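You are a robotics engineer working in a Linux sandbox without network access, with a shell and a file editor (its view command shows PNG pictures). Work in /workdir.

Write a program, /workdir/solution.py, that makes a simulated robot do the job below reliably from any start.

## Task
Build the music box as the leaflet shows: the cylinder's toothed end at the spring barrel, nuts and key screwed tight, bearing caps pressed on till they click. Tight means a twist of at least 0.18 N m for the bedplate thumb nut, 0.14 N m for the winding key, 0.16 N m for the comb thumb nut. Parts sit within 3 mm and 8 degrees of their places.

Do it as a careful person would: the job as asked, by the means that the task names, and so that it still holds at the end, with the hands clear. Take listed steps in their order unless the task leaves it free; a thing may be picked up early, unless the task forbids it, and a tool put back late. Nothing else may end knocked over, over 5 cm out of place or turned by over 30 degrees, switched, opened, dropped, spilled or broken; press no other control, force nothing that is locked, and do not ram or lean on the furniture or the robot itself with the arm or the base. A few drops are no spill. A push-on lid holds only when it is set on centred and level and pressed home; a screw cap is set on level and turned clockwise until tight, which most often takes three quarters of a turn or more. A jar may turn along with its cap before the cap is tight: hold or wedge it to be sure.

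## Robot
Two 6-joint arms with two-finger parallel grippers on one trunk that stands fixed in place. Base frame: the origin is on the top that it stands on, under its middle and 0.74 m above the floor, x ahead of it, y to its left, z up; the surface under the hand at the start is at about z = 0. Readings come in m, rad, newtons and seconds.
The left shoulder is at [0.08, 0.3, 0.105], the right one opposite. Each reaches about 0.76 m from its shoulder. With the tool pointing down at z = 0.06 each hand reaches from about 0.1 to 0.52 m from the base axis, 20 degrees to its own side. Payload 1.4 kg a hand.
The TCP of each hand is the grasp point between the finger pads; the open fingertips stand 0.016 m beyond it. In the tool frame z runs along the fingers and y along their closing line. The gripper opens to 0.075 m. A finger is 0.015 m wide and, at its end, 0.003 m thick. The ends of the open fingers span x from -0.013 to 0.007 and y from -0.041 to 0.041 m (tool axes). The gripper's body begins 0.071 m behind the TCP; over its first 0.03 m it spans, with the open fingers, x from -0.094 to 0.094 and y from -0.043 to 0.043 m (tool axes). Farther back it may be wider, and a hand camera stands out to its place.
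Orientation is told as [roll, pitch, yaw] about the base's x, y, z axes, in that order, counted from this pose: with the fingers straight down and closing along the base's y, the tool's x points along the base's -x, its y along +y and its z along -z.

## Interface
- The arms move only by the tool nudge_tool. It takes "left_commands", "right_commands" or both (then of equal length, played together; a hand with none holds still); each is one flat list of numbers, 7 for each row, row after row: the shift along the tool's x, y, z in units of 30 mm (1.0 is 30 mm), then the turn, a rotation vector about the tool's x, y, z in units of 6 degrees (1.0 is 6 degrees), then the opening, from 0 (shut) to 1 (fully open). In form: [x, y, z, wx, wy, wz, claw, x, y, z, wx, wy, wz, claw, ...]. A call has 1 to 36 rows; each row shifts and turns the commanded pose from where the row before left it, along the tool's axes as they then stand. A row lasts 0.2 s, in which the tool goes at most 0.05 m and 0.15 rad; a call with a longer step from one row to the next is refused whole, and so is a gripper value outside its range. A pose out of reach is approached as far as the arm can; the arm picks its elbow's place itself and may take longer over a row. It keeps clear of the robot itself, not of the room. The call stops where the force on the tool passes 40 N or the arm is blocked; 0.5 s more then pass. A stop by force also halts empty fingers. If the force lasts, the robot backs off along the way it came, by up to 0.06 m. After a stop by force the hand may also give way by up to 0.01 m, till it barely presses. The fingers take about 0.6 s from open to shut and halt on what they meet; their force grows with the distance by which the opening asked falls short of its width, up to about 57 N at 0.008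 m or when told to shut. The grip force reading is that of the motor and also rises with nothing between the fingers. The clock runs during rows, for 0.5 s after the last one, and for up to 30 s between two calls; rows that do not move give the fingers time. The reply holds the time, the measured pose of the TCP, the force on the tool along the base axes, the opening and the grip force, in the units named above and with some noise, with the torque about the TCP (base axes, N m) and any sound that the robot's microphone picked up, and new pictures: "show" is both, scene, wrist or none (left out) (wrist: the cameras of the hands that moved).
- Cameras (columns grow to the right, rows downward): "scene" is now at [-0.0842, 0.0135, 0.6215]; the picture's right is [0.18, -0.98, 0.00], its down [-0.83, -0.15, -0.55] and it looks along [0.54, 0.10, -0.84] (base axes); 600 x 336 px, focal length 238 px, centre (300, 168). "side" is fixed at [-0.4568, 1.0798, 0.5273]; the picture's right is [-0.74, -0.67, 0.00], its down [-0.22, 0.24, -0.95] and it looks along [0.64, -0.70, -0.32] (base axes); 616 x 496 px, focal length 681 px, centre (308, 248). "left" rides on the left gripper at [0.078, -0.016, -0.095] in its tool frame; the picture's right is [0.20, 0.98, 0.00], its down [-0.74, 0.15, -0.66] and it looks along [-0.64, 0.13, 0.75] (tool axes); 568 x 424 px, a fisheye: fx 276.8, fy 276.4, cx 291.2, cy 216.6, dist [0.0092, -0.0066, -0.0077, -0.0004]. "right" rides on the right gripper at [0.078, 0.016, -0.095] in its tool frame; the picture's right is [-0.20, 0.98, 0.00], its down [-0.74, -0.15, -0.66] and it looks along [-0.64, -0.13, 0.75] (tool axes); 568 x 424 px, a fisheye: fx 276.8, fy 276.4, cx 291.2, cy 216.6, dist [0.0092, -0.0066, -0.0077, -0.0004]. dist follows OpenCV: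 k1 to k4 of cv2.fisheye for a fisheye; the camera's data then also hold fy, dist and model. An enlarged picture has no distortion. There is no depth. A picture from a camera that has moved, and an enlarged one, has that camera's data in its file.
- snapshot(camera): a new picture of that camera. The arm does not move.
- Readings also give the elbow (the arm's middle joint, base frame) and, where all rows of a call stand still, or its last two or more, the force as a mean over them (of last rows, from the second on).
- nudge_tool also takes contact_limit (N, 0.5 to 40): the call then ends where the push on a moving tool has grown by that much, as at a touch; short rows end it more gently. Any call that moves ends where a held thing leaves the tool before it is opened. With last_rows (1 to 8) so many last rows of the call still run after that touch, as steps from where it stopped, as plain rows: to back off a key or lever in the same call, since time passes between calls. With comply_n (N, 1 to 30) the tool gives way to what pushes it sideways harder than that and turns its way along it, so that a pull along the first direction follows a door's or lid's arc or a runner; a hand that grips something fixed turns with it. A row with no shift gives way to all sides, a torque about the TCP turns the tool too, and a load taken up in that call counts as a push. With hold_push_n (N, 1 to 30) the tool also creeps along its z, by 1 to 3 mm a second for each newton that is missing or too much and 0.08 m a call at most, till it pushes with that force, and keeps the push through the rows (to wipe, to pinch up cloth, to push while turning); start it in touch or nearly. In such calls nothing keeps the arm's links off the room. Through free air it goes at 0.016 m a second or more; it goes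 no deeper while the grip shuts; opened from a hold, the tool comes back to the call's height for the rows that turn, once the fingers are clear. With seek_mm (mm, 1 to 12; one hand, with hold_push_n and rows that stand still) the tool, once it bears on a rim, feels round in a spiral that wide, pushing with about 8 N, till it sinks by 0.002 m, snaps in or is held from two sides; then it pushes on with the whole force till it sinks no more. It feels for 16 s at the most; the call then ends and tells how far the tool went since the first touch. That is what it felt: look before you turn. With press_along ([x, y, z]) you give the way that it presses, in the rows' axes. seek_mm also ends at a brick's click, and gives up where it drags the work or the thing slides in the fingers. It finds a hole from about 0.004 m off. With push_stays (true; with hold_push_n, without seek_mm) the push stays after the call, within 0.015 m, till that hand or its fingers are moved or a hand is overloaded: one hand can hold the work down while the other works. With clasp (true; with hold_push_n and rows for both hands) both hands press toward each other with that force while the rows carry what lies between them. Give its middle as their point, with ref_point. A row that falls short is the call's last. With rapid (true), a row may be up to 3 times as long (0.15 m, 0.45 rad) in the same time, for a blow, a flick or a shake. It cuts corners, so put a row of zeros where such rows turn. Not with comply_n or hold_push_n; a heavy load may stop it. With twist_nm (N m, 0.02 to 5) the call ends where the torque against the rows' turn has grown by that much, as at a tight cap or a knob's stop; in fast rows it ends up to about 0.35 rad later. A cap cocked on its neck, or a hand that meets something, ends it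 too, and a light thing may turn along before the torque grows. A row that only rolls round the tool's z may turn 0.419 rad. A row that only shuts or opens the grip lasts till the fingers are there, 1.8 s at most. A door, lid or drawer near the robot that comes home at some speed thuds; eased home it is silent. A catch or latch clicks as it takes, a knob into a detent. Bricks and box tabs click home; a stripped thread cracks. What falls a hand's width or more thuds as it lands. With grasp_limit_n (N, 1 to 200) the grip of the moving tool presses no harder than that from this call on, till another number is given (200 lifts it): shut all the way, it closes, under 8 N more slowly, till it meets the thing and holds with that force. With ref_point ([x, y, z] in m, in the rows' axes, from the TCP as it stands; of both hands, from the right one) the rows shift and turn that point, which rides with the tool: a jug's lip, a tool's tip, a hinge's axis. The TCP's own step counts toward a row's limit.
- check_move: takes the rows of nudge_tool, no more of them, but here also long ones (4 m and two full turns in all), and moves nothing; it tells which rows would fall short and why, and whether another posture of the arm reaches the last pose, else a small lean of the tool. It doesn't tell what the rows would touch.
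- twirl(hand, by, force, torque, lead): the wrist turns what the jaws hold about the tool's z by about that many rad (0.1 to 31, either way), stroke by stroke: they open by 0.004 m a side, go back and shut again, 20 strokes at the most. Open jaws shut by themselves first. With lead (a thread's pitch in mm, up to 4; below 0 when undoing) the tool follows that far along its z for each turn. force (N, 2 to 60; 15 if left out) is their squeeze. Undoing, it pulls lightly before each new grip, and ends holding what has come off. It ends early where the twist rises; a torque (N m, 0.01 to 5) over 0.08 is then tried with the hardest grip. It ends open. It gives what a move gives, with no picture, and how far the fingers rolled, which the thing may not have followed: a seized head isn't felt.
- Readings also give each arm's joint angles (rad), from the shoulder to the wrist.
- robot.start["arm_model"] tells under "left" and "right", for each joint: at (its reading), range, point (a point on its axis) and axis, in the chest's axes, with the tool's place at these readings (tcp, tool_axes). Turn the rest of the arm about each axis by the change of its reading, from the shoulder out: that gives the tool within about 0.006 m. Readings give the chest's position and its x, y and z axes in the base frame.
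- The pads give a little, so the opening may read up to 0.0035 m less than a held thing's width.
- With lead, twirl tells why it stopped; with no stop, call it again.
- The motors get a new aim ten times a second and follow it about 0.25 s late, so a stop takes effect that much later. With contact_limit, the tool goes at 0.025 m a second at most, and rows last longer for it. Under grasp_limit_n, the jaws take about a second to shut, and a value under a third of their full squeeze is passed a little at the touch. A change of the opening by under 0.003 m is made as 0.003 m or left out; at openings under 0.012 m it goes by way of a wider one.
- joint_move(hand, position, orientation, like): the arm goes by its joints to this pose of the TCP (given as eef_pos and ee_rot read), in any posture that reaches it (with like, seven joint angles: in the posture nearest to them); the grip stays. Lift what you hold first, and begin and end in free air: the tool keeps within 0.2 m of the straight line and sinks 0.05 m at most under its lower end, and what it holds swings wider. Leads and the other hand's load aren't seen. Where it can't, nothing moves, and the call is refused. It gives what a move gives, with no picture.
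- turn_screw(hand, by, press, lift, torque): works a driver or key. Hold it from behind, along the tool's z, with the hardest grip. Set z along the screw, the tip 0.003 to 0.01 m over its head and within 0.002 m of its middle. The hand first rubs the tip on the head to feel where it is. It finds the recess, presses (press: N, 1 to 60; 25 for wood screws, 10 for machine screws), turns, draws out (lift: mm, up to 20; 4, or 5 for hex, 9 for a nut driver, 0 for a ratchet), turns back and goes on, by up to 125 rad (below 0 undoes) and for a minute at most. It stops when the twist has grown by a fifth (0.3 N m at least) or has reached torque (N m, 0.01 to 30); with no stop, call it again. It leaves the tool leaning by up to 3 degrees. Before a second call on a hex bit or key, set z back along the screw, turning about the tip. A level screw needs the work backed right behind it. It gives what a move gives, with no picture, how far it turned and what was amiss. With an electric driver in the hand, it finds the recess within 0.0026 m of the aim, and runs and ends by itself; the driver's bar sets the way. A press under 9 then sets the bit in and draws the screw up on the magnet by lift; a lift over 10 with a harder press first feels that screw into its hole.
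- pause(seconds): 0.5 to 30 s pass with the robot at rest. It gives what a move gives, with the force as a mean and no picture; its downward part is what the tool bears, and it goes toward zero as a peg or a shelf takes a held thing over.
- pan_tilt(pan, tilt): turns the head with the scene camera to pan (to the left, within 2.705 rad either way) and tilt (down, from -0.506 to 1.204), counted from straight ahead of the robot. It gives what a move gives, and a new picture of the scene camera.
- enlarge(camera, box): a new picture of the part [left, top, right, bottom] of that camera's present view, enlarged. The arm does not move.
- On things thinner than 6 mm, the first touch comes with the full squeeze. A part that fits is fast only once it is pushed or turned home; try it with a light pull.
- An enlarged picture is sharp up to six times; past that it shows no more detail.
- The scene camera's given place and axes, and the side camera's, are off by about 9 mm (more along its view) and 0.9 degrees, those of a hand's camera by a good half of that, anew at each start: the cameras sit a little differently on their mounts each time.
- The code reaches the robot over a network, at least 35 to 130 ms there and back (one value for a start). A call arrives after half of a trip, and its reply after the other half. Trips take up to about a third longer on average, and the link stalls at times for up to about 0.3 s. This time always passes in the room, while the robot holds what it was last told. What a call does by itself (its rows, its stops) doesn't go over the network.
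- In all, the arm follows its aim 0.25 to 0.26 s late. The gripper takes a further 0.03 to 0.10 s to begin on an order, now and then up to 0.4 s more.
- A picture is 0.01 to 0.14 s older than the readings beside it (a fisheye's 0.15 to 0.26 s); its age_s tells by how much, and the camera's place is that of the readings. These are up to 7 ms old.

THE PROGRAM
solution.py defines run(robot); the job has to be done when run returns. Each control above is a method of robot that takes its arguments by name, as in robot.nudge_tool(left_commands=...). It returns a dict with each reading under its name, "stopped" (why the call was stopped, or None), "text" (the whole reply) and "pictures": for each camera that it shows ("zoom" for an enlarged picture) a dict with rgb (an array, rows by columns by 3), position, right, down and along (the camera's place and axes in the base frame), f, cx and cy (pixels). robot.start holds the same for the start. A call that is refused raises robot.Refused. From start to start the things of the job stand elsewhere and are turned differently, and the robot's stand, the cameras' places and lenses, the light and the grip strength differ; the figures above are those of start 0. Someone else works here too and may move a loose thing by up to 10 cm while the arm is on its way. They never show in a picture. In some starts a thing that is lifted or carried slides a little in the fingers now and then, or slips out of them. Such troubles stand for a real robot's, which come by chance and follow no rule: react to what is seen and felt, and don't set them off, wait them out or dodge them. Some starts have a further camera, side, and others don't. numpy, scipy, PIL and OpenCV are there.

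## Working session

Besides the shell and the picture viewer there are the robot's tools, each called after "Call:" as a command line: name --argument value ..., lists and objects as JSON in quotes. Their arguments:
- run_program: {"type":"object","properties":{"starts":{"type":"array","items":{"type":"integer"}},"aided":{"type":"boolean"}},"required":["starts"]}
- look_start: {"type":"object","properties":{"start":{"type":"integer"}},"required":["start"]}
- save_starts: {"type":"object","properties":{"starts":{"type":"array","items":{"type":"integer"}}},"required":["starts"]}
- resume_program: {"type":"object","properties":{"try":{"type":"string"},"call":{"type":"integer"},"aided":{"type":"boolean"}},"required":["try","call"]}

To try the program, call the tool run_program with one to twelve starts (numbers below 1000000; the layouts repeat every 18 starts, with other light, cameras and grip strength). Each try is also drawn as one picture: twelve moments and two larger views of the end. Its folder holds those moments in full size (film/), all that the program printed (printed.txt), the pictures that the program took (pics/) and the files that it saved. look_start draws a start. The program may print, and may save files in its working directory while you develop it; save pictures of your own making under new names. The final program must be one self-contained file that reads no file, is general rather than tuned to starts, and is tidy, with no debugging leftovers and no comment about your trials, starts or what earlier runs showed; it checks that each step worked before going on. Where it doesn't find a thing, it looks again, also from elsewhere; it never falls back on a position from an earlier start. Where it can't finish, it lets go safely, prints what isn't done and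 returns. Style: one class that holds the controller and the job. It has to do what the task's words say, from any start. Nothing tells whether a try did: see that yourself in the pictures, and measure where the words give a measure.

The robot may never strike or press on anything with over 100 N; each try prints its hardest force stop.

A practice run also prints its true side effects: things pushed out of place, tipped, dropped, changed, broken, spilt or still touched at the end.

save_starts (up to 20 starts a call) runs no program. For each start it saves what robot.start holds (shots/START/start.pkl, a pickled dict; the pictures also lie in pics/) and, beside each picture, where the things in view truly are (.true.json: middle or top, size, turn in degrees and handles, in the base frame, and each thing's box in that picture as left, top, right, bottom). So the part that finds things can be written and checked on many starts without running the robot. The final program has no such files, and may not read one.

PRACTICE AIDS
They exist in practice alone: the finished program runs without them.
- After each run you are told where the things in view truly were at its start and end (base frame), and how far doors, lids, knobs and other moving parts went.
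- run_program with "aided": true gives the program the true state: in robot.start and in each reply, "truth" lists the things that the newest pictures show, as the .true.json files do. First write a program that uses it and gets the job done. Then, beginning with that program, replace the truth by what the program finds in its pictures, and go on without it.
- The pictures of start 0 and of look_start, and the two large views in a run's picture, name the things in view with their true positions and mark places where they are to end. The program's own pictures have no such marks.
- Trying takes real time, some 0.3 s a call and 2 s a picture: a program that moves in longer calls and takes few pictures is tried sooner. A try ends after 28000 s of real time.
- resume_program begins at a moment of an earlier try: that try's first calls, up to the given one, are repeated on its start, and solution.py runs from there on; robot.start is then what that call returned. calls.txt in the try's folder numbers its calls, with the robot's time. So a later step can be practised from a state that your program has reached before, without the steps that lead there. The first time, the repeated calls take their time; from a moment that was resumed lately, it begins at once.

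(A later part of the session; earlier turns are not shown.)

```bash
cd /workdir && cat src/00_head.py src/10_geo.py src/20_shapes.py src/30_vision.py
```

```text
"""Builds the music box with two arms.

Every part is found by fitting its outline to the pictures. The same fits feed one Kalman filter that learns how the
arms and cameras differ from their readings. A planner chooses hand, grip and lean for each part, and sets the part
down in between where one grip cannot do. Each step is checked by eye and by feel, and repeated if it did not take.

Lengths are in m, except in the models, which are drawn in mm. A pose is a 4 x 4 matrix.
"""
import functools
import itertools
from types import SimpleNamespace as Record

import cv2
import numpy as np
from scipy.spatial import ConvexHull
from scipy.spatial.transform import Rotation

# ---------------------------------------------------------------------------------------------------- poses

X, Y, Z = AXES = np.eye(3)
MM = 1e-3
DOWN = np.diag([-1.0, 1.0, -1.0])


def turn(vector):
    return cv2.Rodrigues(np.asarray(vector, float))[0]


def turn_vector(R):
    return Rotation.from_matrix(R).as_rotvec()


def pose(R=AXES, p=(0, 0, 0)):
    M = np.eye(4)
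    M[:3, :3], M[:3, 3] = R, p
    return M


def at(x=0, y=0, z=0, yaw=0.0):
    """A pose from a place in mm and a turn about z."""
    return pose(turn(Z * yaw), np.array([x, y, z]) * MM)


def inv(M):
    return pose(M[:3, :3].T, -M[:3, :3].T @ M[:3, 3])


def apply(M, points):
    return np.asarray(points, float) @ M[:3, :3].T + M[:3, 3]


def shifted(M, step):
    return pose(M[:3, :3], M[:3, 3] + step)


def nudged(M, twist):
    """M shifted and turned along its own axes."""
    return M @ pose(turn(twist[3:]), twist[:3])


def gap(A, B):
    """The twist that takes A to B, along the axes of A."""
    D = inv(A) @ B
    return np.r_[D[:3, 3], turn_vector(D[:3, :3])]


def adjoint(M):
    """Carries a twist from the frame M into the frame that M is given in."""
    R, out = M[:3, :3], np.zeros((6, 6))
    out[:3, :3] = out[3:, 3:] = R
    out[:3, 3:] = np.cross(M[:3, 3], R.T).T
    return out


def unit(v):
    return v / (np.linalg.norm(v, axis=-1, keepdims=True) + 1e-12)


def heading(angle):
    return np.array([np.cos(angle), np.sin(angle), 0.0])


def spread(*sigmas):
    return np.diag(np.square(np.hstack(sigmas)))


# ---------------------------------------------------------------------------------------------------- arms

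SIDE = {'left': 1, 'right': -1}
WRIST_TO_TCP = np.array([0.044, 0.0, 0.1663])
JOINT_LOW = np.array([-2.5, -1.53, 0.45, -1.53, -1.53, -2.05])
JOINT_HIGH = np.array([2.5, 2.05, 3.05, 1.53, 1.53, 2.05])


def arm_foot(hand):
    return np.array([0.06, 0.3 * SIDE[hand], 0.0])


def forward(hand, q):
    """The tool's pose, a point on each joint's axis, and those axes."""
    swing, foot = turn(Z * q[0]), arm_foot(hand)
    shoulder = foot + swing @ [0.02, 0, 0.105]
    elbow = shoulder + swing @ turn(Y * q[1]) @ [0, 0, 0.264]
    knuckle = elbow + swing @ turn(Y * (q[1] + q[2] - np.pi / 2)) @ [0.245, 0, 0.06]
    pitched = swing @ turn(Y * (q[1] + q[2] + q[3] - np.pi))
    wrist = knuckle - 0.074 * pitched[:, 2]
    tilted = pitched @ turn(X * q[4])
    R = tilted @ turn(Z * q[5]) @ DOWN
    points = np.array([foot, shoulder, elbow, knuckle, wrist, wrist])
    axes = np.array([Z, swing[:, 1], swing[:, 1], swing[:, 1], pitched[:, 0], tilted[:, 2]])
    return pose(R, wrist + R @ WRIST_TO_TCP), points, axes


def jacobian(hand, q):
    """The tool's twist, along its own axes, for a turn of each joint."""
    G, points, axes = forward(hand, q)
    return np.vstack([(np.cross(axes, G[:3, 3] - points) @ G[:3, :3]).T, (axes @ G[:3, :3]).T])


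def inverse(hand, G):
    """The joint angles for one tool pose or a stack of them; nan where it is out of reach."""
    R = G[..., :3, :3]
    wrist = G[..., :3, 3] - R @ WRIST_TO_TCP - arm_foot(hand)
    swing = np.arctan2(wrist[..., 1], wrist[..., 0])
    M, c, s = R @ DOWN, np.cos(swing)[..., None], np.sin(swing)[..., None]
    out, across = c * M[..., 0, :] + s * M[..., 1, :], c * M[..., 1, :] - s * M[..., 0, :]
    pitch = np.arctan2(out[..., 2], M[..., 2, 2])
    x = np.hypot(wrist[..., 0], wrist[..., 1]) + 0.074 * np.sin(pitch) - 0.02
    z = wrist[..., 2] + 0.074 * np.cos(pitch) - 0.105
    upper, fore = 0.264, np.hypot(0.245, 0.06)
    cosine = (x * x + z * z - upper ** 2 - fore ** 2) / (2 * upper * fore)
    bend = np.arccos(np.where(np.abs(cosine) <= 1, cosine, np.nan))
    lift = np.arctan2(x, z) - np.arctan2(fore * np.sin(bend), upper + fore * np.cos(bend))
    elbow = bend + np.arctan2(0.06, 0.245)
    return np.stack([swing, lift, elbow, pitch + np.pi - lift - elbow, np.arcsin(np.clip(-across[..., 2], -1, 1)),
                     np.arctan2(across[..., 0], across[..., 1])], -1)


def joint_room(q):
    """How far the joints are from their limits; below zero where they are past them."""
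    return np.nan_to_num(np.minimum(q - JOINT_LOW, JOINT_HIGH - q), nan=-1.0).min(-1)


def comfort(hand, q):
    """The room to the joints' limits, but none where the hand would come near its own upper arm."""
    if joint_room(q) <= 0:
        return -1.0
    G, points, _ = forward(hand, q)
    near = apply(G, [[0.1, 0, -0.115], [0.05, 0, -0.14], [-0.11, 0, -0.07], [0, 0, 0], [-0.04, 0.05, -0.07], [-0.04, -0.05, -0.07]])
    return min(joint_room(q), 5 * (np.linalg.norm(near[:, None] - np.linspace(*points[1:3], 12), axis=-1).min() - 0.06))


def tool_pose(place, yaw, lean=0.0):
    """Fingers down with the camera behind them as seen along yaw; lean tips them toward yaw."""
    return pose(turn(Z * yaw) @ turn(-Y * lean) @ DOWN, place)


def read_pose(reply, hand):
    return pose(Rotation.from_euler('xyz', reply[hand + '_ee_rot']).as_matrix() @ DOWN, reply[hand + '_eef_pos'])


# ---------------------------------------------------------------------------------------------------- shapes
# A shape has convex solids, as rows of planes, and samples along its edges. A sample holds its place, its direction,
# the normals of its two faces, the radius of its rounding, its weights as an outline and as a crease, and how much
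# brightness counts beside colour. A sample on a turned surface has no faces: it holds its place on the axis, the axis,
# the slope of the surface and the radius, and finds its own place for each view.


def shape(edges=(), solids=()):
    return Record(edges=np.vstack([np.zeros((0, 16)), *edges]), solids=list(solids))


def join(*pieces):
    return shape([piece.edges for piece in pieces], [solid for piece in pieces for solid in piece.solids])


def placed(piece, M):
    edges, R, p = piece.edges.copy(), M[:3, :3], M[:3, 3]
    faced = edges[:, 6:9].any(1)
    edges[:, 0:3], edges[:, 3:6] = apply(M, edges[:, 0:3]), edges[:, 3:6] @ R.T
    edges[faced, 6:12] = (edges[faced, 6:12].reshape(-1, 3) @ R.T).reshape(-1, 6)
    return shape([edges], [np.c_[s[:, :3] @ R.T, s[:, 3] + s[:, :3] @ R.T @ p] for s in piece.solids])


def samples(points, along, face, other_face, rounding, outline, crease, luma=1.0):
    columns = [points * MM, along, face, other_face, np.multiply(rounding, MM), outline, crease, luma]
    return np.hstack([np.broadcast_to(c, (len(points), k)) for c, k in zip(columns, (3, 3, 3, 3, 1, 1, 1, 1))])


def hull(points):
    planes = np.unique(ConvexHull(np.array(points) * MM).equations.round(6), axis=0)
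    return shape(solids=[planes * [1, 1, 1, -1]])


def line(start, end, face, other_face, outline=1.0, crease=0.0, rounding=0.0, count=6):
    start, end = np.array(start, float), np.array(end, float)
    points = start + np.outer((np.arange(count) + 0.5) / count, end - start)
    return shape([samples(points, unit(end - start), unit(np.array(face)), unit(np.array(other_face)),
                          rounding, outline, crease)])


def box(low, high, counts=(0, 0, 0), rounding=0.0, outline=1.0, crease=0.0, foot=1.0):
    low, high = np.array(low, float), np.array(high, float)
    middle, half = (low + high) / 2, (high - low) / 2 - rounding
    pieces = [shape(solids=[np.vstack([np.c_[AXES, high * MM], np.c_[-AXES, -low * MM]])])]
    for a, first, second in itertools.product(range(3), (1, -1), (1, -1)):
        face, other_face = first * AXES[(a + 1) % 3], second * AXES[(a + 2) % 3]
        centre, reach = middle + (face + other_face) * half, AXES[a] * half
        weight = outline * (foot if (face + other_face)[2] < 0 else 1.0)
        if counts[a]:
            pieces.append(line(centre - reach, centre + reach, face, other_face, weight, crease, rounding, counts[a]))
    return join(*pieces)


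def rim(radius, z, count=24, rounding=0.0, outline=1.0, crease=1.0, up=1, hole=False):
    """The round edge of a face that looks up or down."""
    out = np.array([heading(a) for a in (np.arange(count) + 0.5) * 2 * np.pi / count])
    side = -1 if hole else 1
    points = out * (radius - side * rounding) + Z * (z - up * rounding)
    return shape([samples(points, np.cross(Z, out), Z * up, out * side, rounding, outline, crease)])


def turned(profile, count=4, outline=1.0, luma=1.0):
    """A convex solid of revolution about z from its (radius, z) profile, listed upward."""
    edges = []
    for ((r0, z0), (r1, z1)), side in itertools.product(zip(profile, profile[1:]), (1, -1)):
        share = (np.arange(count) + 0.5) / max(count, 1)
        edges.append(samples(np.outer(z0 + (z1 - z0) * share, Z), Z, 0, [(r0 - r1) / (z1 - z0), side, 0],
                             (r0 + (r1 - r0) * share)[:, None], outline, 0, luma))
    ring = [heading(a) for a in np.arange(10) * np.pi / 5]
    return shape(edges, hull([r * out + Z * z for r, z in profile for out in ring]).solids)


def rod(radius, z0, z1, count=4, outline=1.0, luma=1.0):
    return turned([(radius, z0), (radius, z1)], count, outline, luma)


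def outline_of(piece, eye):
    """Where the samples lie as seen from eye, their directions, their outward normals and their weights."""
    E = piece.edges
    points, along, face, other_face = E[:, 0:3].copy(), E[:, 3:6].copy(), E[:, 6:9], E[:, 9:12]
    sight = eye - points
    view = unit(sight)
    front, other_front = (face * view).sum(1) > 0, (other_face * view).sum(1) > 0
    across = np.cross(along, view)
    normal = unit(across) * np.where(((face + other_face) * across).sum(1) < 0, -1, 1)[:, None]
    crease = front & other_front
    normal[crease] = unit(face + other_face)[crease]
    weight = np.where(crease, E[:, 14], E[:, 13]) * (front | other_front) * (np.linalg.norm(across, axis=1) > 0.2)
    smooth = ~face.any(1)
    points[~smooth] += normal[~smooth] * E[~smooth, 12:13]
    axis, slope, side, radius = along[smooth], E[smooth, 9], E[smooth, 10], E[smooth, 12]
    rise = (sight[smooth] * axis).sum(1)
    flat = sight[smooth] - axis * rise[:, None]
    cosine = (radius - slope * rise) / (np.linalg.norm(flat, axis=1) + 1e-9)
    sine = side * np.sqrt(1 - np.clip(cosine, -1, 1) ** 2)
    out = unit(flat) * cosine[:, None] + np.cross(axis, unit(flat)) * sine[:, None]
    points[smooth] += out * radius[:, None]
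    normal[smooth] = unit(out + axis * slope[:, None])
    along[smooth] = unit(np.cross(normal[smooth], eye - points[smooth]))
    weight[smooth] = E[smooth, 13] * (np.abs(cosine) < 0.995)
    return points, along, normal, weight


def hidden(solids, points, eye, margin):
    """Which points have a solid, grown by margin, between them and the eye."""
    out, sight = np.zeros(len(points), bool), eye - points
    for solid in solids:
        rate = sight @ solid[:, :3].T
        share = (solid[:, 3] + margin - points @ solid[:, :3].T) / np.where(np.abs(rate) < 1e-12, 1e-12, rate)
        out |= np.where(rate < 0, share, 0).max(1).clip(0, None) < np.where(rate < 0, 1, share).min(1).clip(None, 1)
    return out


def clearance(solids, points):
    """About how far each point lies outside the solids."""
    out = np.full(points.shape[:-1], 1.0)
    for solid in solids:
        out = np.minimum(out, (points @ solid[:, :3].T - solid[:, 3]).max(-1))
    return out


# ---------------------------------------------------------------------------------------------------- pictures


def camera_pose(picture):
    U, _, V = np.linalg.svd(np.c_[picture['right'], picture['down'], picture['along']])
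    return pose(U @ V, picture['position'])


def make_view(picture):
    lab = cv2.cvtColor(np.asarray(picture['rgb'], np.float32) / 255, cv2.COLOR_RGB2Lab)
    return Record(rgb=picture['rgb'], lab=cv2.GaussianBlur(lab * np.float32([1, 1.5, 1]), (0, 0), 0.8),
                  focus=np.array([picture['f'], picture.get('fy', picture['f'])]),
                  centre=np.array([picture['cx'], picture['cy']]), size=np.array(lab.shape[1::-1]),
                  bend=picture['dist'] if picture.get('model') == 'fisheye' else None, slopes={},
                  tones=None, likeness={})


def fisheye_gain(view, angle):
    return np.polyval([*view.bend[::-1], 1.0], angle * angle)


def project(view, points):
    """Pixels of points that are given in the camera's frame."""
    if view.bend is None:
        return view.centre + view.focus * points[..., :2] / np.maximum(points[..., 2:], 1e-6)
    radius = np.linalg.norm(points[..., :2], axis=-1, keepdims=True) + 1e-12
    angle = np.arctan2(radius, points[..., 2:])
    return view.centre + view.focus * points[..., :2] * angle * fisheye_gain(view, angle) / radius


def rays(view, pixels):
    flat = (pixels - view.centre) / view.focus
    radius = np.linalg.norm(flat, axis=-1, keepdims=True) + 1e-12
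    angle = np.arctan(radius) if view.bend is None else radius
    for _ in range(0 if view.bend is None else 6):
        angle = radius / fisheye_gain(view, angle)
    return np.concatenate([flat / radius * np.sin(angle), np.cos(angle)], -1)


def in_picture(view, points, border=5):
    pixels = project(view, points)
    inside = (pixels > border).all(-1) & (pixels < view.size - border).all(-1) & (points[..., 2] > 0.02)
    return inside if view.bend is None else inside & (np.linalg.norm(pixels - view.centre, axis=-1) < 275 - border)


def visible_edges(piece, M, view, cover=()):
    """The samples that show of a shape at M; M and the covering solids are given in the camera's frame."""
    eye = inv(M)[:3, 3]
    points, along, normal, weight = outline_of(piece, eye)
    keep = np.flatnonzero((weight > 0) & in_picture(view, apply(M, points)))
    keep = keep[~hidden(piece.solids, points[keep], eye, -0.0003)]
    keep = keep[~hidden(cover, apply(M, points[keep]), np.zeros(3), 0.001)]
    seen = apply(M, points[keep])
    pixels = project(view, seen)
    rate = np.stack([(project(view, seen + M[:3, k] * 1e-5) - pixels) * 1e5 for k in range(3)], -1)
    across = unit(np.einsum('nij,nj->ni', rate, along[keep]))[:, ::-1] * [-1, 1]
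    gain = np.einsum('ni,nij->nj', across, rate)
    sign = np.where((gain * normal[keep]).sum(1) < 0, -1, 1)[:, None]
    return Record(index=keep, points=points[keep], pixels=pixels, across=across * sign, gain=gain * sign,
                  weight=weight[keep], luma=piece.edges[keep, 15])


def pick_colours(image, pixels):
    flat = (pixels.reshape(len(pixels), -1, 2) - 0.5).clip(-1e4, 1e4).astype(np.float32)
    values = cv2.remap(image, flat, None, cv2.INTER_LINEAR, borderMode=cv2.BORDER_REPLICATE)
    return values.reshape(pixels.shape[:-1] + image.shape[2:])


def match_edges(view, edges, reach):
    """How far across each sample the picture has an edge, within reach pixels, and how clear that edge is."""
    steps = np.arange(-reach - 2, reach + 3)
    along = edges.across[:, ::-1] * [1, -1]
    strips = pick_colours(view.lab, edges.pixels[:, None, None] + edges.across[:, None, None] * steps[:, None]
                          + along[:, None, None] * np.array([-1.5, 0, 1.5])[:, None, None])
    strips[..., 0] *= edges.luma[:, None, None]
    mean = strips.mean(1)
    slope = np.linalg.norm(mean[:, 2:] - mean[:, :-2], axis=-1) / 2
    grain = np.linalg.norm(strips[:, 2, 2:-2] - strips[:, 0, 2:-2], axis=-1) / 3
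    middle = slope[:, 1:-1]
    peaks = (middle >= slope[:, :-2]) & (middle > slope[:, 2:]) & (middle > 1.5 * grain) & (middle > 0.7)
    score = peaks * middle / (middle + 4) * np.exp(-0.5 * (steps[2:-2] / (0.9 * reach)) ** 2)
    best, row = score.argmax(1), np.arange(len(score))
    before, peak, after = slope[row, best], slope[row, best + 1], slope[row, best + 2]
    fine = np.clip(0.5 * (before - after) / np.minimum(before - 2 * peak + after, -1e-6), -0.5, 0.5)
    return steps[2:-2][best] + fine, (score[row, best] > 0) * peak / (peak + 4)


def fit_pose(piece, views, expected, doubt, cover=(), start=None, reaches=(10, 6, 4, 3, 2, 2)):
    """Fits a shape's pose in the camera's frame to its edges in the views; doubt is the covariance of expected."""
    M, prior = expected if start is None else start, np.linalg.inv(doubt)
    for reach in reaches:
        found = [(edges, *match_edges(view, edges, reach)) for view in views
                 for edges in [visible_edges(piece, M, view, cover)] if len(edges.weight)]
        if not found:
            return Record(pose=M, share=0.0, count=0.0, information=np.zeros((6, 6)), pull=np.zeros(6))
        J = np.vstack([np.c_[e.gain, np.cross(e.points, e.gain)] for e, _, _ in found])
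        offset, clear = np.hstack([f[1] for f in found]), np.hstack([f[2] for f in found])
        weight, away, step = np.hstack([f[0].weight for f in found]), gap(expected, M), np.zeros(6)
        for scale in (1.0, 0.6, 0.4, 0.3):
            trust = weight * clear / (1 + ((offset - J @ step) / max(scale * reach, 0.6)) ** 2) ** 2
            trust /= max(1.0, reach / 3) ** 2
            information = J.T @ (J * trust[:, None])
            step = np.linalg.solve(information + prior, J.T @ (trust * offset) - prior @ away)
        M, left = nudged(M, step), offset - J @ step
    share = (weight * (clear > 0.15) * (np.abs(left) < 1.2)).sum() / weight.sum()
    return Record(pose=M, share=share, count=weight.sum(), information=information, pull=J.T @ (trust * left))


def edge_strengths(view, blur):
    """For eight directions, how much of an edge each pixel is."""
    if blur not in view.slopes:
        soft = cv2.GaussianBlur(view.lab, (0, 0), blur)
        dx, dy = (cv2.Sobel(soft, -1, *order, scale=blur / 8) for order in ((1, 0), (0, 1)))
        xx, xy, yy = (dx * dx).sum(-1), (dx * dy).sum(-1), (dy * dy).sum(-1)
        slopes = np.array([np.sqrt(np.abs(c * c * xx + 2 * c * s * xy + s * s * yy), dtype=np.float32)
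                           for c, s, _ in map(heading, np.arange(8) * np.pi / 8)])
        slopes = np.maximum(slopes - np.roll(slopes, 4, 0), 0)
        view.slopes[blur] = slopes / (slopes + 4)
    return view.slopes[blur]


def slide_search(piece, M, view, reach, cover=(), blur=2.0):
    """Slides the outline over the picture by up to reach pixels; gives the best score and the pose that goes with it."""
    edges = visible_edges(piece, M, view, cover)
    if len(edges.weight) < 4:
        return 0.0, M
    steps = np.arange(-int(reach / blur), int(reach / blur) + 1) * blur
    way = np.round(np.arctan2(edges.across[:, 1], edges.across[:, 0]) * 8 / np.pi).astype(int) % 8
    u, v = ((edges.pixels[:, k, None] + steps).astype(int).clip(0, view.size[k] - 1) for k in (0, 1))
    score = np.einsum('n,nij->ij', edges.weight / edges.weight.sum(),
                      edge_strengths(view, blur)[way[:, None, None], v[:, :, None], u[:, None, :]])
    row, column = np.unravel_index(score.argmax(), score.shape)
    middle = apply(M, edges.points.mean(0))
    aim = rays(view, project(view, middle) + [steps[column], steps[row]])
    return score[row, column], pose(turn(np.cross(unit(middle), aim))) @ M
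```

```bash
cd /workdir && cat src/35_models.py src/40_parts.py
```

```text
# ---------------------------------------------------------------------------------------------------- models
# Each part is drawn as it sits in the box: x to the right, y away from the robot, z up from its underside.


def stud(x, y, radius, z0, z1, count=8):
    return placed(join(rod(radius, z0, z1 - 1.2, count, luma=0.1), rim(radius - 0.5, z1, 10, 0.5, crease=0)), at(x, y))


def base_shape(long=145.0, wide=95.0, top=22.0, edge=3.0, stud_y=-57.0, stud_r=3.05, stud_top=42.5, left=-62.0, middle=0.0,
               right=56.0, post_y=67.0, post_r=5.9, shoulder=68.5, pin_r=2.5, pin_top=97.0):
    post = join(rod(post_r, top, shoulder - 1, 10), rim(post_r, shoulder, 12, 1.0, crease=0),
                rod(pin_r, shoulder, pin_top - 1.5, 8, luma=0.3), rim(pin_r, pin_top, 6, 1.5, crease=0))
    return join(box((-long, -wide, 0), (long, wide, top), (60, 40, 3), edge, foot=0.3),
                *[stud(x, stud_y, stud_r, top, stud_top) for x in (-100, 100)],
                *[placed(post, at(x, post_y)) for x in (left, middle, right)])


def bedplate_shape(wide=53.0, top=5.0, hole_y=-37.0, hole_r=3.7, block_x=50.0, block_near=-48.1, block_far=-26.0,
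                   block_top=27.9, stud_x=37.0, stud_r=2.5, stud_top=51.9, arbor_x=-101.0, arbor_y=27.0, arbor_r=3.5,
                   thread_r=3.0, arbor_top=42.0, post_x=66.0, post_y=13.0, post_thick=4.9, post_wide=14.0, post_top=45.0,
                   slot=4.8, floor=25.2, pocket_x=101.0, pocket_y=27.0, pocket_out=14.5, pocket_in=11.7, pocket_top=13.0):
    faint = dict(rounding=0.6, outline=0.5, crease=0.2, foot=0.3)
    post = join(box((-post_thick, -post_wide, top), (post_thick, post_wide, floor), (2, 5, 5), **faint),
                *[box((-post_thick, y0, floor), (post_thick, y1, post_top), (3, 3, 5), **faint)
                  for y0, y1 in ((-post_wide, -slot), (slot, post_wide))])
    wall = box((pocket_in, -pocket_out, top), (pocket_out, pocket_out, pocket_top), (0, 7, 0), 0.3, 0.5, 0.2, 0.3)
    return join(box((-126, -wide, 0), (126, wide, top), (60, 26, 0), crease=1, foot=0),
                box((-block_x, block_near, top), (block_x, block_far, block_top), (20, 6, 5), **faint),
                *[placed(rim(hole_r, top, 14, hole=True), at(100 * side, hole_y)) for side in (-1, 1)],
                *[stud(stud_x * side, hole_y, stud_r, block_top, stud_top) for side in (-1, 1)],
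                *[placed(post, at(post_x * side, post_y)) for side in (-1, 1)],
                placed(rod(arbor_r, top, 29, 5, 0.5), at(arbor_x, arbor_y)), stud(arbor_x, arbor_y, thread_r, 29, arbor_top, 5),
                *[placed(wall, at(pocket_x, pocket_y, 0, k * np.pi / 2)) for k in range(4)])


def nut_shape(radius, neck=7.0, under=7.0, top=18.0, hole=3.0, flank=0.0):
    return join(rim(radius, top, 40, 0.4), rim(hole, top, 16, hole=True), rim(radius + flank, under, 32, 0.4, 0.5, 0, -1),
                rod(radius + flank, under, top, 3, 0.5), rod(neck, 0, under, 2, 0.5), rim(neck, 0, 16, 0.3, 0.3, 0, -1))


def cylinder_shape(drum=16.0, gear_r=18.2, gear_in=-51.0, gear_out=-56.0, disc_r=18.0, disc_in=51.0, disc_out=56.0,
                   axle_r=4.0, end=70.5):
    wheels = [join(rod(r, z0, z1, 1, 0.5), rim(r, z1, 24, 0.4, weight, weight), rim(r, z0, 24, 0.4, weight, weight, -1))
              for r, z0, z1, weight in ((gear_r, gear_out, gear_in, 0.4), (disc_r, disc_in, disc_out, 1.0))]
    axles = [rod(axle_r, -end, gear_out, 4), rod(axle_r, disc_out, end, 4),
             rim(axle_r, end, 12, 0.5, crease=0), rim(axle_r, -end, 12, 0.5, crease=0, up=-1)]
    return placed(join(rod(drum, gear_in, disc_in, 30), *wheels, *axles), pose(turn(Y * np.pi / 2)))


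def cap_shape(thick=8.5, long=17.5, top=15.0, edge=1.5):
    return box((-thick, -long, 0), (thick, long, top), (8, 16, 4), edge, foot=0.5)


def comb_shape(long=50.0, near=-11.0, far=11.0, top=12.0, hole_x=37.0, hole=3.0, teeth_x=44.0, tips=33.0, teeth_top=3.0):
    return join(box((-long, near, 0), (long, far, top), (30, 8, 2), 0.4, crease=0.7, foot=0.15),
                box((-teeth_x, far, teeth_top - 1), (teeth_x, tips, teeth_top), (16, 5, 0), 0, 0.3, 0, 0),
                *[placed(rim(hole, top, 16, hole=True), at(hole_x * side)) for side in (-1, 1)])


def governor_shape(half=11.0, top=30.0, pin=2.0, pin_top=47.0):
    return join(box((-half, -half, 0), (half, half, top), (10, 10, 10), 0.5, crease=0.5, foot=0.5),
                rod(pin, top, pin_top - 1, 6), rim(pin, pin_top, 6, 1.0, crease=0))


def barrel_shape(radius=22.0, top=24.0, hole=4.0, edge=0.5):
    return join(rod(radius, 0, top, 5), rim(radius, top, 48, edge, crease=0.5), rim(radius, 0, 36, edge, 0.3, 0, -1),
                rim(hole, top, 20, hole=True))


def fan_shape(hub=6.5, top=14.0, hole=2.5, span=20.0, thick=1.0, tall=6.0, level=7.0):
    blade = box((hub - 1, -thick, level - tall), (span, thick, level + tall), (8, 0, 5))
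    return join(rod(hub, 0, top, 4), rim(hub, top, 24, 0.4, crease=0.3), rim(hub, 0, 16, 0.4, 0.5, 0, -1),
                rim(hole, top, 14, hole=True), blade, placed(blade, at(yaw=np.pi)))


def key_shape(hub=7.0, waist=15.0, neck=6.0, neck_top=24.0, hole=3.0, root=4.0, span=21.0, thick=2.0, under=13.0, top=28.0):
    wing = box((root, -thick, under), (span, thick, top), (8, 0, 7), 1.0)
    return join(rod(hub, 0, waist, 6), rim(hub, 0, 20, 0.5, crease=0.3, up=-1), rim(hole, 0, 14, up=-1, hole=True),
                rod(neck, waist, neck_top, 0), rim(neck, neck_top, 12, 0.5, 0.5, 0), wing, placed(wing, at(yaw=np.pi)))


def bell_shape(radius, lip=1.0, dome=15.0, knob=7.0, top=26.0, hole=3.0):
    profile = [(radius * np.cos(a), lip + dome * np.sin(a)) for a in np.linspace(0, 1.25, 9)]
    return join(turned(profile, 2, 0.5), rim(radius, 0, 48, 0.5, 0.7, 0, -1), rod(knob, dome, top, 3, 0.3),
                rim(knob, top, 28, 0.3), rim(hole, top, 18, hole=True))


def finger_edges(width):
    """The edges of both fingers as the hand's camera sees them, in the tool's frame."""
    pieces = []
    for side in (1, -1):
        outer = [(x, side * (width / 2 + y), z) for x, y, z in ((7, 3.2, 15), (7.14, 7.84, -11.1), (7.37, 24, -50))]
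        inner = [(x, side * (width / 2 - 0.39 + (16 - z) * 0.0536), z)
                 for x, z in ((-2.05, 15), (-16.8, 2.5), (-43.3, -28), (7, 14), (7.37, -40))]
        pieces += [line(a, b, X, (0, side, 0.3), count=16) for a, b in zip(outer, outer[1:])]
        pieces += [line(a, b, -side * Y, Z - X, count=12) for a, b in zip(inner[:2], inner[1:3])]
        pieces += [line(*inner[3:], X, -side * Y, crease=0.2, count=16),
                   line((7, side * (width / 2 + 0.6), 16), (7, side * (width / 2 + 1.8), 16), X, Z, 2.0, count=2)]
    return join(*pieces)


def hand_corners(width):
    """The corners of the hand's convex pieces in the tool's frame: fingertips, fingers, body and camera."""
    levels = [(16, -3, 3.2), (3, -17, 5.7), (-11, -29, 7.9), (-36, -55, 18), (-55, -94, 27), (-71, -94, 35)]
    rings = {side: [[(x, side * (width / 2 + y), z) for x in (back, 7.2) for y in (0, thick)] for z, back, thick in levels]
             for side in (1, -1)}
    pieces = [sum(rings[side][a:b], []) for a, b in ((0, 3), (2, 4), (3, 6)) for side in (1, -1)]
    pieces.append(list(itertools.product((-115, 10), (-50, 50), (-71, -110))))
    pieces.append(list(itertools.product((-90, 0), (-45, 45), (-110, -200))))
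    pieces.append([(x, y, z) for x, z in ((68, -118), (80, -92), (96, -100), (112, -122), (88, -144)) for y in (-32, 32)])
    return [np.array(piece, float) for piece in pieces]


# ---------------------------------------------------------------------------------------------------- the parts

FULL_OPENING = 0.075
ROW_UNITS = np.repeat([0.03, np.radians(6)], 3)
BACKLASH = np.array([4.5, 1.5, 0.5, 0.7, 1.5, 2.2]) * 1e-3
SLACK = np.array([2.5, 2.0, 2.0, 3.0, 2.5, 3.0]) * 1e-3
LINK = np.vstack([AXES, -AXES]) * 55
TABLE = np.stack([*np.meshgrid(np.arange(-0.05, 0.78, 0.005), np.arange(-0.95, 0.95, 0.005), indexing='ij'),
                  np.zeros((166, 380))], -1)

# Colours as log(R / G), log(B / G) and log(G), less those of the table: the middle and the spread of each.
COLOURS = {'wood': ((0.62, 0.05, -0.75), (0.14, 0.14, 0.45)), 'tan': ((0.34, -0.27, -0.1), (0.06, 0.13, 0.4)),
           'orange': ((0.66, -0.55, -0.7), (0.12, 0.22, 0.5)), 'brass': ((0.36, -0.7, -0.3), (0.09, 0.28, 0.6)),
           'red': ((0.8, 0.18, -0.5), (0.15, 0.13, 0.45)), 'black': ((0.12, 0.33, -1.0), (0.09, 0.16, 0.35)),
           'steel': ((0.16, 0.27, 0.25), (0.07, 0.1, 0.35))}


def solid_model(piece, points=None):
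    """Adds to a shape the surface points and the bounding sphere that collision checks use."""
    if points is None:
        points = np.vstack([outline_of(piece, eye)[0] for eye in ([1, 0.2, 1], [-0.2, 1, 1])])
        points = points[np.unique((points / 0.004).round(), axis=0, return_index=True)[1]]
    middle = (points.min(0) + points.max(0)) / 2
    return Record(**vars(piece), points=points, middle=middle, radius=np.linalg.norm(points - middle, axis=1).max())


@functools.cache
def hand_model(width):
    pieces = hand_corners(width)
    tips = [np.linspace(a, b, 5) for piece in pieces[:4] for a, b in zip(piece, piece[4:])]
    return solid_model(join(*map(hull, pieces)), np.unique(np.vstack(pieces + tips), axis=0) * MM)


def distance(model, M, other, N):
    """About how far two solid models are apart, up to 0.05."""
    if np.linalg.norm(apply(M, model.middle) - apply(N, other.middle)) > model.radius + other.radius + 0.05:
        return 0.05
    return min(0.05, clearance(other.solids, apply(inv(N) @ M, model.points)).min(),
               clearance(model.solids, apply(inv(M) @ N, other.points)).min())


def paced(aims, pace):
    """Rows along the poses in aims, all but the first, as long as pace allows, and shorter toward the end."""
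    steps = np.array([gap(a, b) for a, b in zip(aims, aims[1:])])
    cost = np.maximum(np.linalg.norm(steps[:, :3], axis=1) / 0.042, np.linalg.norm(steps[:, 3:], axis=1) / 0.135) / pace
    marks = np.r_[0, np.cumsum(cost + 1e-9)]
    stops = marks[-1] - np.r_[0, 0.3, np.arange(0.9, marks[-1], 1.0)]
    rows = []
    for stop in stops[stops > 0][::-1]:
        k = min(np.searchsorted(marks, stop) - 1, len(steps) - 1)
        rows.append(nudged(aims[k], steps[k] * (stop - marks[k]) / (marks[k + 1] - marks[k])))
    return rows


def fewest_joints(J, miss, scatter=0.0025):
    """The joint steps that best take out miss, where every joint that is moved adds its own scatter."""
    best = (np.inf, None)
    for used in itertools.product((False, True), repeat=6):
        step, columns = np.zeros(6), J[:, list(used)]
        if any(used):
            step[list(used)] = np.linalg.lstsq(columns, miss, rcond=None)[0]
            best = min(best, (np.sum((miss - J @ step) ** 2) + np.sum((scatter * columns) ** 2), step), key=lambda b: b[0])
    return best[1]


FIXTURES = solid_model(join(placed(join(rod(58, 0, 12, 1), rim(58, 12), rod(30, 0, 600, 30)), at(5)),
                            *[placed(join(box((-38, -102, 0), (38, 102, 10), (4, 10, 0)), rod(48, 0, 150, 8)), at(60, y))
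                              for y in (-300, 300)]))
LEAFLET = solid_model(box((-235, 140, 0), (235, 260, 330), (20, 4, 14)))


def make_things():
    def thing(name, piece, colour, fold, rest=at()):
        """fold: how many turns about z look alike (0: all of them); rest: how it lies on the table."""
        return Record(name=name, model=solid_model(piece), colour=colour, fold=fold, rests=[rest], state='lost', home=None)

    things = [thing('base', base_shape(), 'wood', 1), thing('bedplate', bedplate_shape(), 'tan', 1),
              *[thing(side + ' bedplate nut', nut_shape(13), 'black', 0) for side in SIDE],
              thing('cylinder', cylinder_shape(), 'brass', 1, at(z=18.3)),
              *[thing(side + ' cap', cap_shape(), 'red', 2) for side in SIDE],
              thing('comb', comb_shape(), 'steel', 1),
              *[thing(side + ' comb nut', nut_shape(11.5), 'brass', 0) for side in SIDE],
              thing('governor', governor_shape(), 'black', 4), thing('barrel', barrel_shape(), 'orange', 0),
              thing('fan', fan_shape(), 'brass', 2),
              thing('key', key_shape(), 'steel', 1, pose(turn(X * np.pi / 2), np.array([0, 14, 7]) * MM)),
              *[thing(size + ' bell', bell_shape(radius), 'steel', 0)
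                for size, radius in (('large', 25), ('middle', 21.5), ('small', 18))]]
    return {one.name: one for one in things}
```

```bash
cd /workdir && cat src/50_core.py
```

```text
# ---------------------------------------------------------------------------------------------------- the robot


class MusicBoxBuilder:
    """The controller and the job."""

    def __init__(self, robot):
        self.robot, self.reading = robot, robot.start
        self.slots, self.errors, self.doubt = {}, np.zeros(0), np.zeros((0, 0))
        self.arms = {hand: self.make_arm(hand) for hand in SIDE}
        self.head = Record(name='scene', view=None, place=camera_pose(robot.start['pictures']['scene']))
        self.believe('scene', spread([0.009] * 3, [0.016] * 3))
        self.things = make_things()
        self.base, self.bedplate = self.things['base'], self.things['bedplate']
        self.table_colour, self.table_map = {}, np.zeros(TABLE.shape[:2])

    def make_arm(self, hand):
        G = read_pose(self.reading, hand)
        arm = Record(name=hand, q=inverse(hand, G), aim=G, opening=1.0, held=None, view=None, lag=np.zeros(6),
                     trim=np.zeros((2, 6)), mount=inv(G) @ camera_pose(self.reading['pictures'][hand]))
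        self.believe((hand, 'joints'), spread(0.015, 0.02, 0.02, 0.06, 0.03, 0.05))
        self.believe((hand, 'foot'), spread(0.014, 0.006, 0.006, [0.006] * 3))
        self.believe((hand, 'mount'), spread([0.006] * 3, [0.008] * 3))
        self.believe((hand, 'slack'), spread(SLACK))
        return arm

    # ------------------------------------------------------------------------------------------------ the filter
    # It holds six numbers each for an arm's joint offsets, its foot, its camera's mount and its passing slack, for
    # the scene camera's mount, and for how far each thing lies from where it was first taken to be.

    def believe(self, key, covariance):
        """Starts an entry of the filter afresh."""
        if key not in self.slots:
            self.slots[key] = slice(len(self.errors), len(self.errors) + 6)
            self.errors, self.doubt = np.pad(self.errors, (0, 6)), np.pad(self.doubt, (0, 6))
        slot = self.slots[key]
        self.errors[slot] = self.doubt[slot, :] = self.doubt[:, slot] = 0
        self.doubt[slot, slot] = covariance

    def error(self, *key):
        return self.errors[self.slots[key if len(key) > 1 else key[0]]]

    def offsets(self, arm):
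        return self.error(arm.name, 'joints') + self.error(arm.name, 'slack') - arm.lag

    def tool(self, arm, q=None):
        """Where the tool truly is, now or at the joint readings q."""
        q = arm.q if q is None else q
        return nudged(np.eye(4), self.error(arm.name, 'foot')) @ forward(arm.name, q + self.offsets(arm))[0]

    def joints_for(self, arm, G):
        return inverse(arm.name, inv(nudged(np.eye(4), self.error(arm.name, 'foot'))) @ G) - self.offsets(arm)

    def mount(self, arm):
        return nudged(arm.mount, self.error(arm.name, 'mount'))

    def camera(self, eye):
        return nudged(eye.place, self.error('scene')) if eye is self.head else self.tool(eye) @ self.mount(eye)

    def place_of(self, thing):
        for arm in self.arms.values():
            if arm.held is thing:
                return self.camera(arm) @ thing.in_camera
        return nudged(thing.home, self.error(thing.name))

    def expect(self, eye, thing):
        """The pose in which a camera should see a thing (None: its own fingers), and how each error would change it."""
        H = np.zeros((6, len(self.errors)))
        seen = inv(self.mount(eye)) if thing is None else inv(self.camera(eye)) @ self.place_of(thing)
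        H[:, self.slots['scene' if eye is self.head else (eye.name, 'mount')]] = -adjoint(inv(seen))
        if thing is not None:
            H[:, self.slots[thing.name]] = np.eye(6)
        if thing is not None and eye is not self.head:
            joints = -adjoint(inv(self.mount(eye) @ seen)) @ jacobian(eye.name, eye.q + self.offsets(eye))
            H[:, self.slots[eye.name, 'joints']] = H[:, self.slots[eye.name, 'slack']] = joints
            H[:, self.slots[eye.name, 'foot']] = -adjoint(inv(self.place_of(thing)))
        return seen, H

    def learn(self, eye, thing, fit, noise):
        """Takes a fitted pose into the filter."""
        before = self.errors.copy()
        for _ in range(3):
            seen, H = self.expect(eye, thing)
            gain = self.doubt @ H.T @ np.linalg.inv(np.eye(6) + fit.information @ (H @ self.doubt @ H.T + noise))
            self.errors = before + gain @ (fit.information @ (gap(seen, fit.pose) + H @ (self.errors - before)) + fit.pull)
        self.doubt -= gain @ fit.information @ H @ self.doubt
        self.doubt = (self.doubt + self.doubt.T) / 2

    def put(self, thing, M, shift, swing, resting=True):
        """Notes that a thing lies at about M."""
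        axes = adjoint(pose(M[:3, :3].T))
        level = (0.0003, 0.003) if resting else (shift, swing)
        thing.home = M
        self.believe(thing.name, axes @ spread(shift, shift, level[0], level[1], level[1], swing) @ axes.T)

    # ------------------------------------------------------------------------------------------------ calls

    def call(self, name, **arguments):
        reply = getattr(self.robot, name)(**arguments)
        if 'left_eef_pos' in reply:
            self.reading = reply
            for arm in self.arms.values():
                self.follow(arm, inverse(arm.name, read_pose(reply, arm.name)))
        for eye in (self.head, *self.arms.values()):
            if eye.name in reply.get('pictures', {}):
                eye.view = make_view(reply['pictures'][eye.name])
                eye.place = camera_pose(reply['pictures'][eye.name])
        return reply

    def follow(self, arm, q):
        """Keeps the play in the gears and the passing slack in step with the readings."""
        step = q - arm.q
        arm.q, arm.lag = q, np.clip(arm.lag + step * (np.abs(step) > 0.0015), -BACKLASH, BACKLASH)
        kept = np.exp(-np.linalg.norm(step) / 0.4 - 0.15 * (np.abs(step) > 0.002))
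        slot = self.slots[arm.name, 'slack']
        self.errors[slot] *= kept
        self.doubt[slot, :] *= kept[:, None]
        self.doubt[:, slot] *= kept
        self.doubt[slot, slot] += spread(SLACK * np.sqrt(1 - kept ** 2))

    def resync(self, arm):
        """Makes the commanded pose known again by setting it to the reading."""
        hand, arm.aim = arm.name, read_pose(self.reading, arm.name)
        self.call('joint_move', hand=hand, position=list(self.reading[hand + '_eef_pos']),
                  orientation=list(self.reading[hand + '_ee_rot']), like=list(self.reading[hand + '_joint angles']))

    def rows(self, arm, aims):
        numbers = []
        for before, aim in zip([arm.aim, *aims], aims):
            numbers += [*map(float, gap(before, aim) / ROW_UNITS), float(arm.opening)]
        return numbers

    def play(self, arm, aims, look=False, **options):
        """Runs the commanded poses, one a row. False if the arm was stopped or fell short."""
        aims = list(aims) + list(aims[-1:] or [arm.aim]) * (3 if look or not aims else 0)
        for first in range(0, len(aims), 36):
            part = aims[first:first + 36]
            reply = self.call('nudge_tool', show='wrist' if look and first + 36 >= len(aims) else 'none',
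                              **{arm.name + '_commands': self.rows(arm, part)}, **options)
            arm.aim = part[-1]
            if reply['stopped'] or 'out of reach' in reply['text']:
                self.resync(arm)
                if look:
                    self.call('snapshot', camera=arm.name)
                return False
        return True

    # ------------------------------------------------------------------------------------------------ moving

    def friction(self, arm, q):
        """How far each joint's aim has to lead it for it to turn forward (first row) and backward (second row)."""
        _, points, _ = forward(arm.name, q)
        reach = (points[2:4] - points[1]) @ heading(q[0])
        load = abs(reach @ [12.0, 21.0])
        ahead = np.array([6.5, 3 + 1.5 * load, 14, 13, 13.5, 14])
        behind = np.array([6.5, 3 + 3.1 * load, 20.5, 14, 14, 14])
        return np.array([ahead, -behind]) * 1e-3 + arm.trim

    def drive(self, arm, route, pace=1.0, look=False, free=True, **options):
        """Takes the joints through the readings in route, leading each one by its friction."""
        lead, q, aims = inverse(arm.name, arm.aim) - arm.q, arm.q, [arm.aim]
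        start, way = arm.q, np.zeros(6)
        for goal in route:
            moving = np.abs(goal - q) > 5e-4
            way = np.where(moving, np.sign(goal - q), way)
            lead = np.where(moving, np.where(way > 0, *self.friction(arm, goal)), lead)
            aims.append(forward(arm.name, np.clip(goal + lead, JOINT_LOW, JOINT_HIGH))[0])
            q = goal
        done = self.play(arm, paced(aims, pace), look, **options)
        if done and free:
            short = np.clip(q - arm.q, -0.012, 0.012) * (way != 0)
            moved = np.abs(arm.q - start) > 0.001
            arm.trim += short * np.where(np.array([way > 0, way < 0]), np.where(moved, 0.6, 1.0), 0.15)
        return done

    def settle(self, arm, goal, point=np.zeros(3), within=(0.001, 0.001, 0.001, 0.015, 0.015, 0.015), tries=5, look=False):
        """Brings the tool to goal, moving as few joints as will do. point rides with the tool and is what has to be
        within the given bounds, along and about the axes of the room."""
        for attempt in range(tries + 1):
            G = self.tool(arm)
            frame = adjoint(pose(G[:3, :3], -G[:3, :3] @ point)) / np.array(within)[:, None]
            miss, J = frame @ gap(G, goal), frame @ jacobian(arm.name, arm.q)
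            if np.abs(miss).max() < 1 or attempt == tries:
                break
            if not self.drive(arm, [arm.q + fewest_joints(J, miss)], 0.4):
                break
        if look:
            self.play(arm, [], look=True)
        return np.abs(miss).max()

    def line_to(self, arm, goal, start=None):
        """Joint readings along the straight way to goal."""
        start = self.tool(arm) if start is None else start
        step, swing = goal[:3, 3] - start[:3, 3], turn_vector(goal[:3, :3] @ start[:3, :3].T)
        count = int(max(np.linalg.norm(step) / 0.012, np.linalg.norm(swing) / 0.1)) + 1
        return [self.joints_for(arm, pose(turn(swing * k / count) @ start[:3, :3], start[:3, 3] + step * k / count))
                for k in range(1, count + 1)]

    def raised(self, arm, q, height):
        """Joint readings for the same pose with the TCP at least at height, drawn in as far as that needs."""
        G = self.tool(arm, q)
        if G[2, 3] >= height:
            return q
        lifted = np.array([shifted(G, Z * (height - G[2, 3]) - heading(q[0]) * back) for back in np.arange(0, 0.3, 0.005)])
        options = self.joints_for(arm, lifted)
        return options[np.argmax(np.minimum(joint_room(options), 0.03))]

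    def travel(self, arm, goal, look=False):
        """Moves to goal, up, across and down, as low as is safely clear of everything."""
        end, world, best = self.joints_for(arm, goal), self.world(arm), (-1.0, None)
        low, high = sorted([self.tool(arm)[2, 3], goal[2, 3]])
        for height in [low] + [h for h in (0.07, 0.09, 0.11, 0.13, 0.15, 0.18, 0.22) if h > low]:
            count = int(np.abs(end - arm.q).max() / 0.06) + 2
            across = [self.raised(arm, q, height) for q in np.linspace(arm.q, end, count)]
            up, down = ([self.raised(arm, q, h) for h in np.arange(z, height, 0.012)[1:]]
                        for q, z in ((arm.q, self.tool(arm)[2, 3]), (end, goal[2, 3])))
            route = up + across + down[::-1] + [end]
            if joint_room(np.array(route)).min() < -0.02:
                continue
            room = np.array([self.room(arm, self.tool(arm, q), world) for q in route])
            away = np.array([np.abs(q - [arm.q, end]).max(1) for q in route]) * 0.1
            margin = (room - np.minimum(0.022, (away + room[[0, -1]] - 0.003).min(1))).min()
            if margin > best[0]:
                best = (margin, route)
            if margin >= 0:
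                break
        if best[1] is None:
            return False
        return self.drive(arm, best[1], 0.6 if arm.held else 1.0, look)

    def grip(self, arm, width, look=False, **options):
        """Opens or shuts the fingers to width."""
        arm.opening = float(np.clip(width / FULL_OPENING, 0, 1))
        self.play(arm, [arm.aim] * 2, look, **options)

    def width(self, arm):
        return self.reading[arm.name + '_grip_width']

    def park(self, arm, swing=1.2):
        goal = tool_pose(arm_foot(arm.name) + 0.3 * heading(swing * SIDE[arm.name]) + 0.15 * Z, swing * SIDE[arm.name], 0.2)
        if np.linalg.norm(gap(self.tool(arm), goal)[:3]) > 0.05:
            self.travel(arm, goal)

    # ------------------------------------------------------------------------------------------------ keeping clear

    def world(self, arm, without=()):
        """The solids and the surface points of what the hand must not touch."""
        pieces = [Record(place=np.eye(4), model=FIXTURES)]
        if self.base.state != 'lost':
            pieces.append(Record(place=self.place_of(self.base), model=LEAFLET))
        pieces += [Record(place=self.place_of(thing), model=thing.model) for thing in self.things.values()
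                   if thing.state in ('loose', 'fitted') and thing not in without]
        return pieces

    def room(self, arm, G, world, width=None, floor=True):
        """The least distance of the hand at G, and of what it holds, from the things in world and from the table."""
        movers = [(G, hand_model(round((arm.opening * FULL_OPENING if width is None else width) / MM)))]
        if arm.held:
            movers[0] = G, hand_model(round(self.width(arm) / MM))
            movers.append((G @ self.mount(arm) @ arm.held.in_camera, arm.held.model))
        least = min(apply(M, model.points)[:, 2].min() for M, model in movers) if floor else 1.0
        return min(least, *[distance(model, M, piece.model, piece.place) for M, model in movers for piece in world])
```

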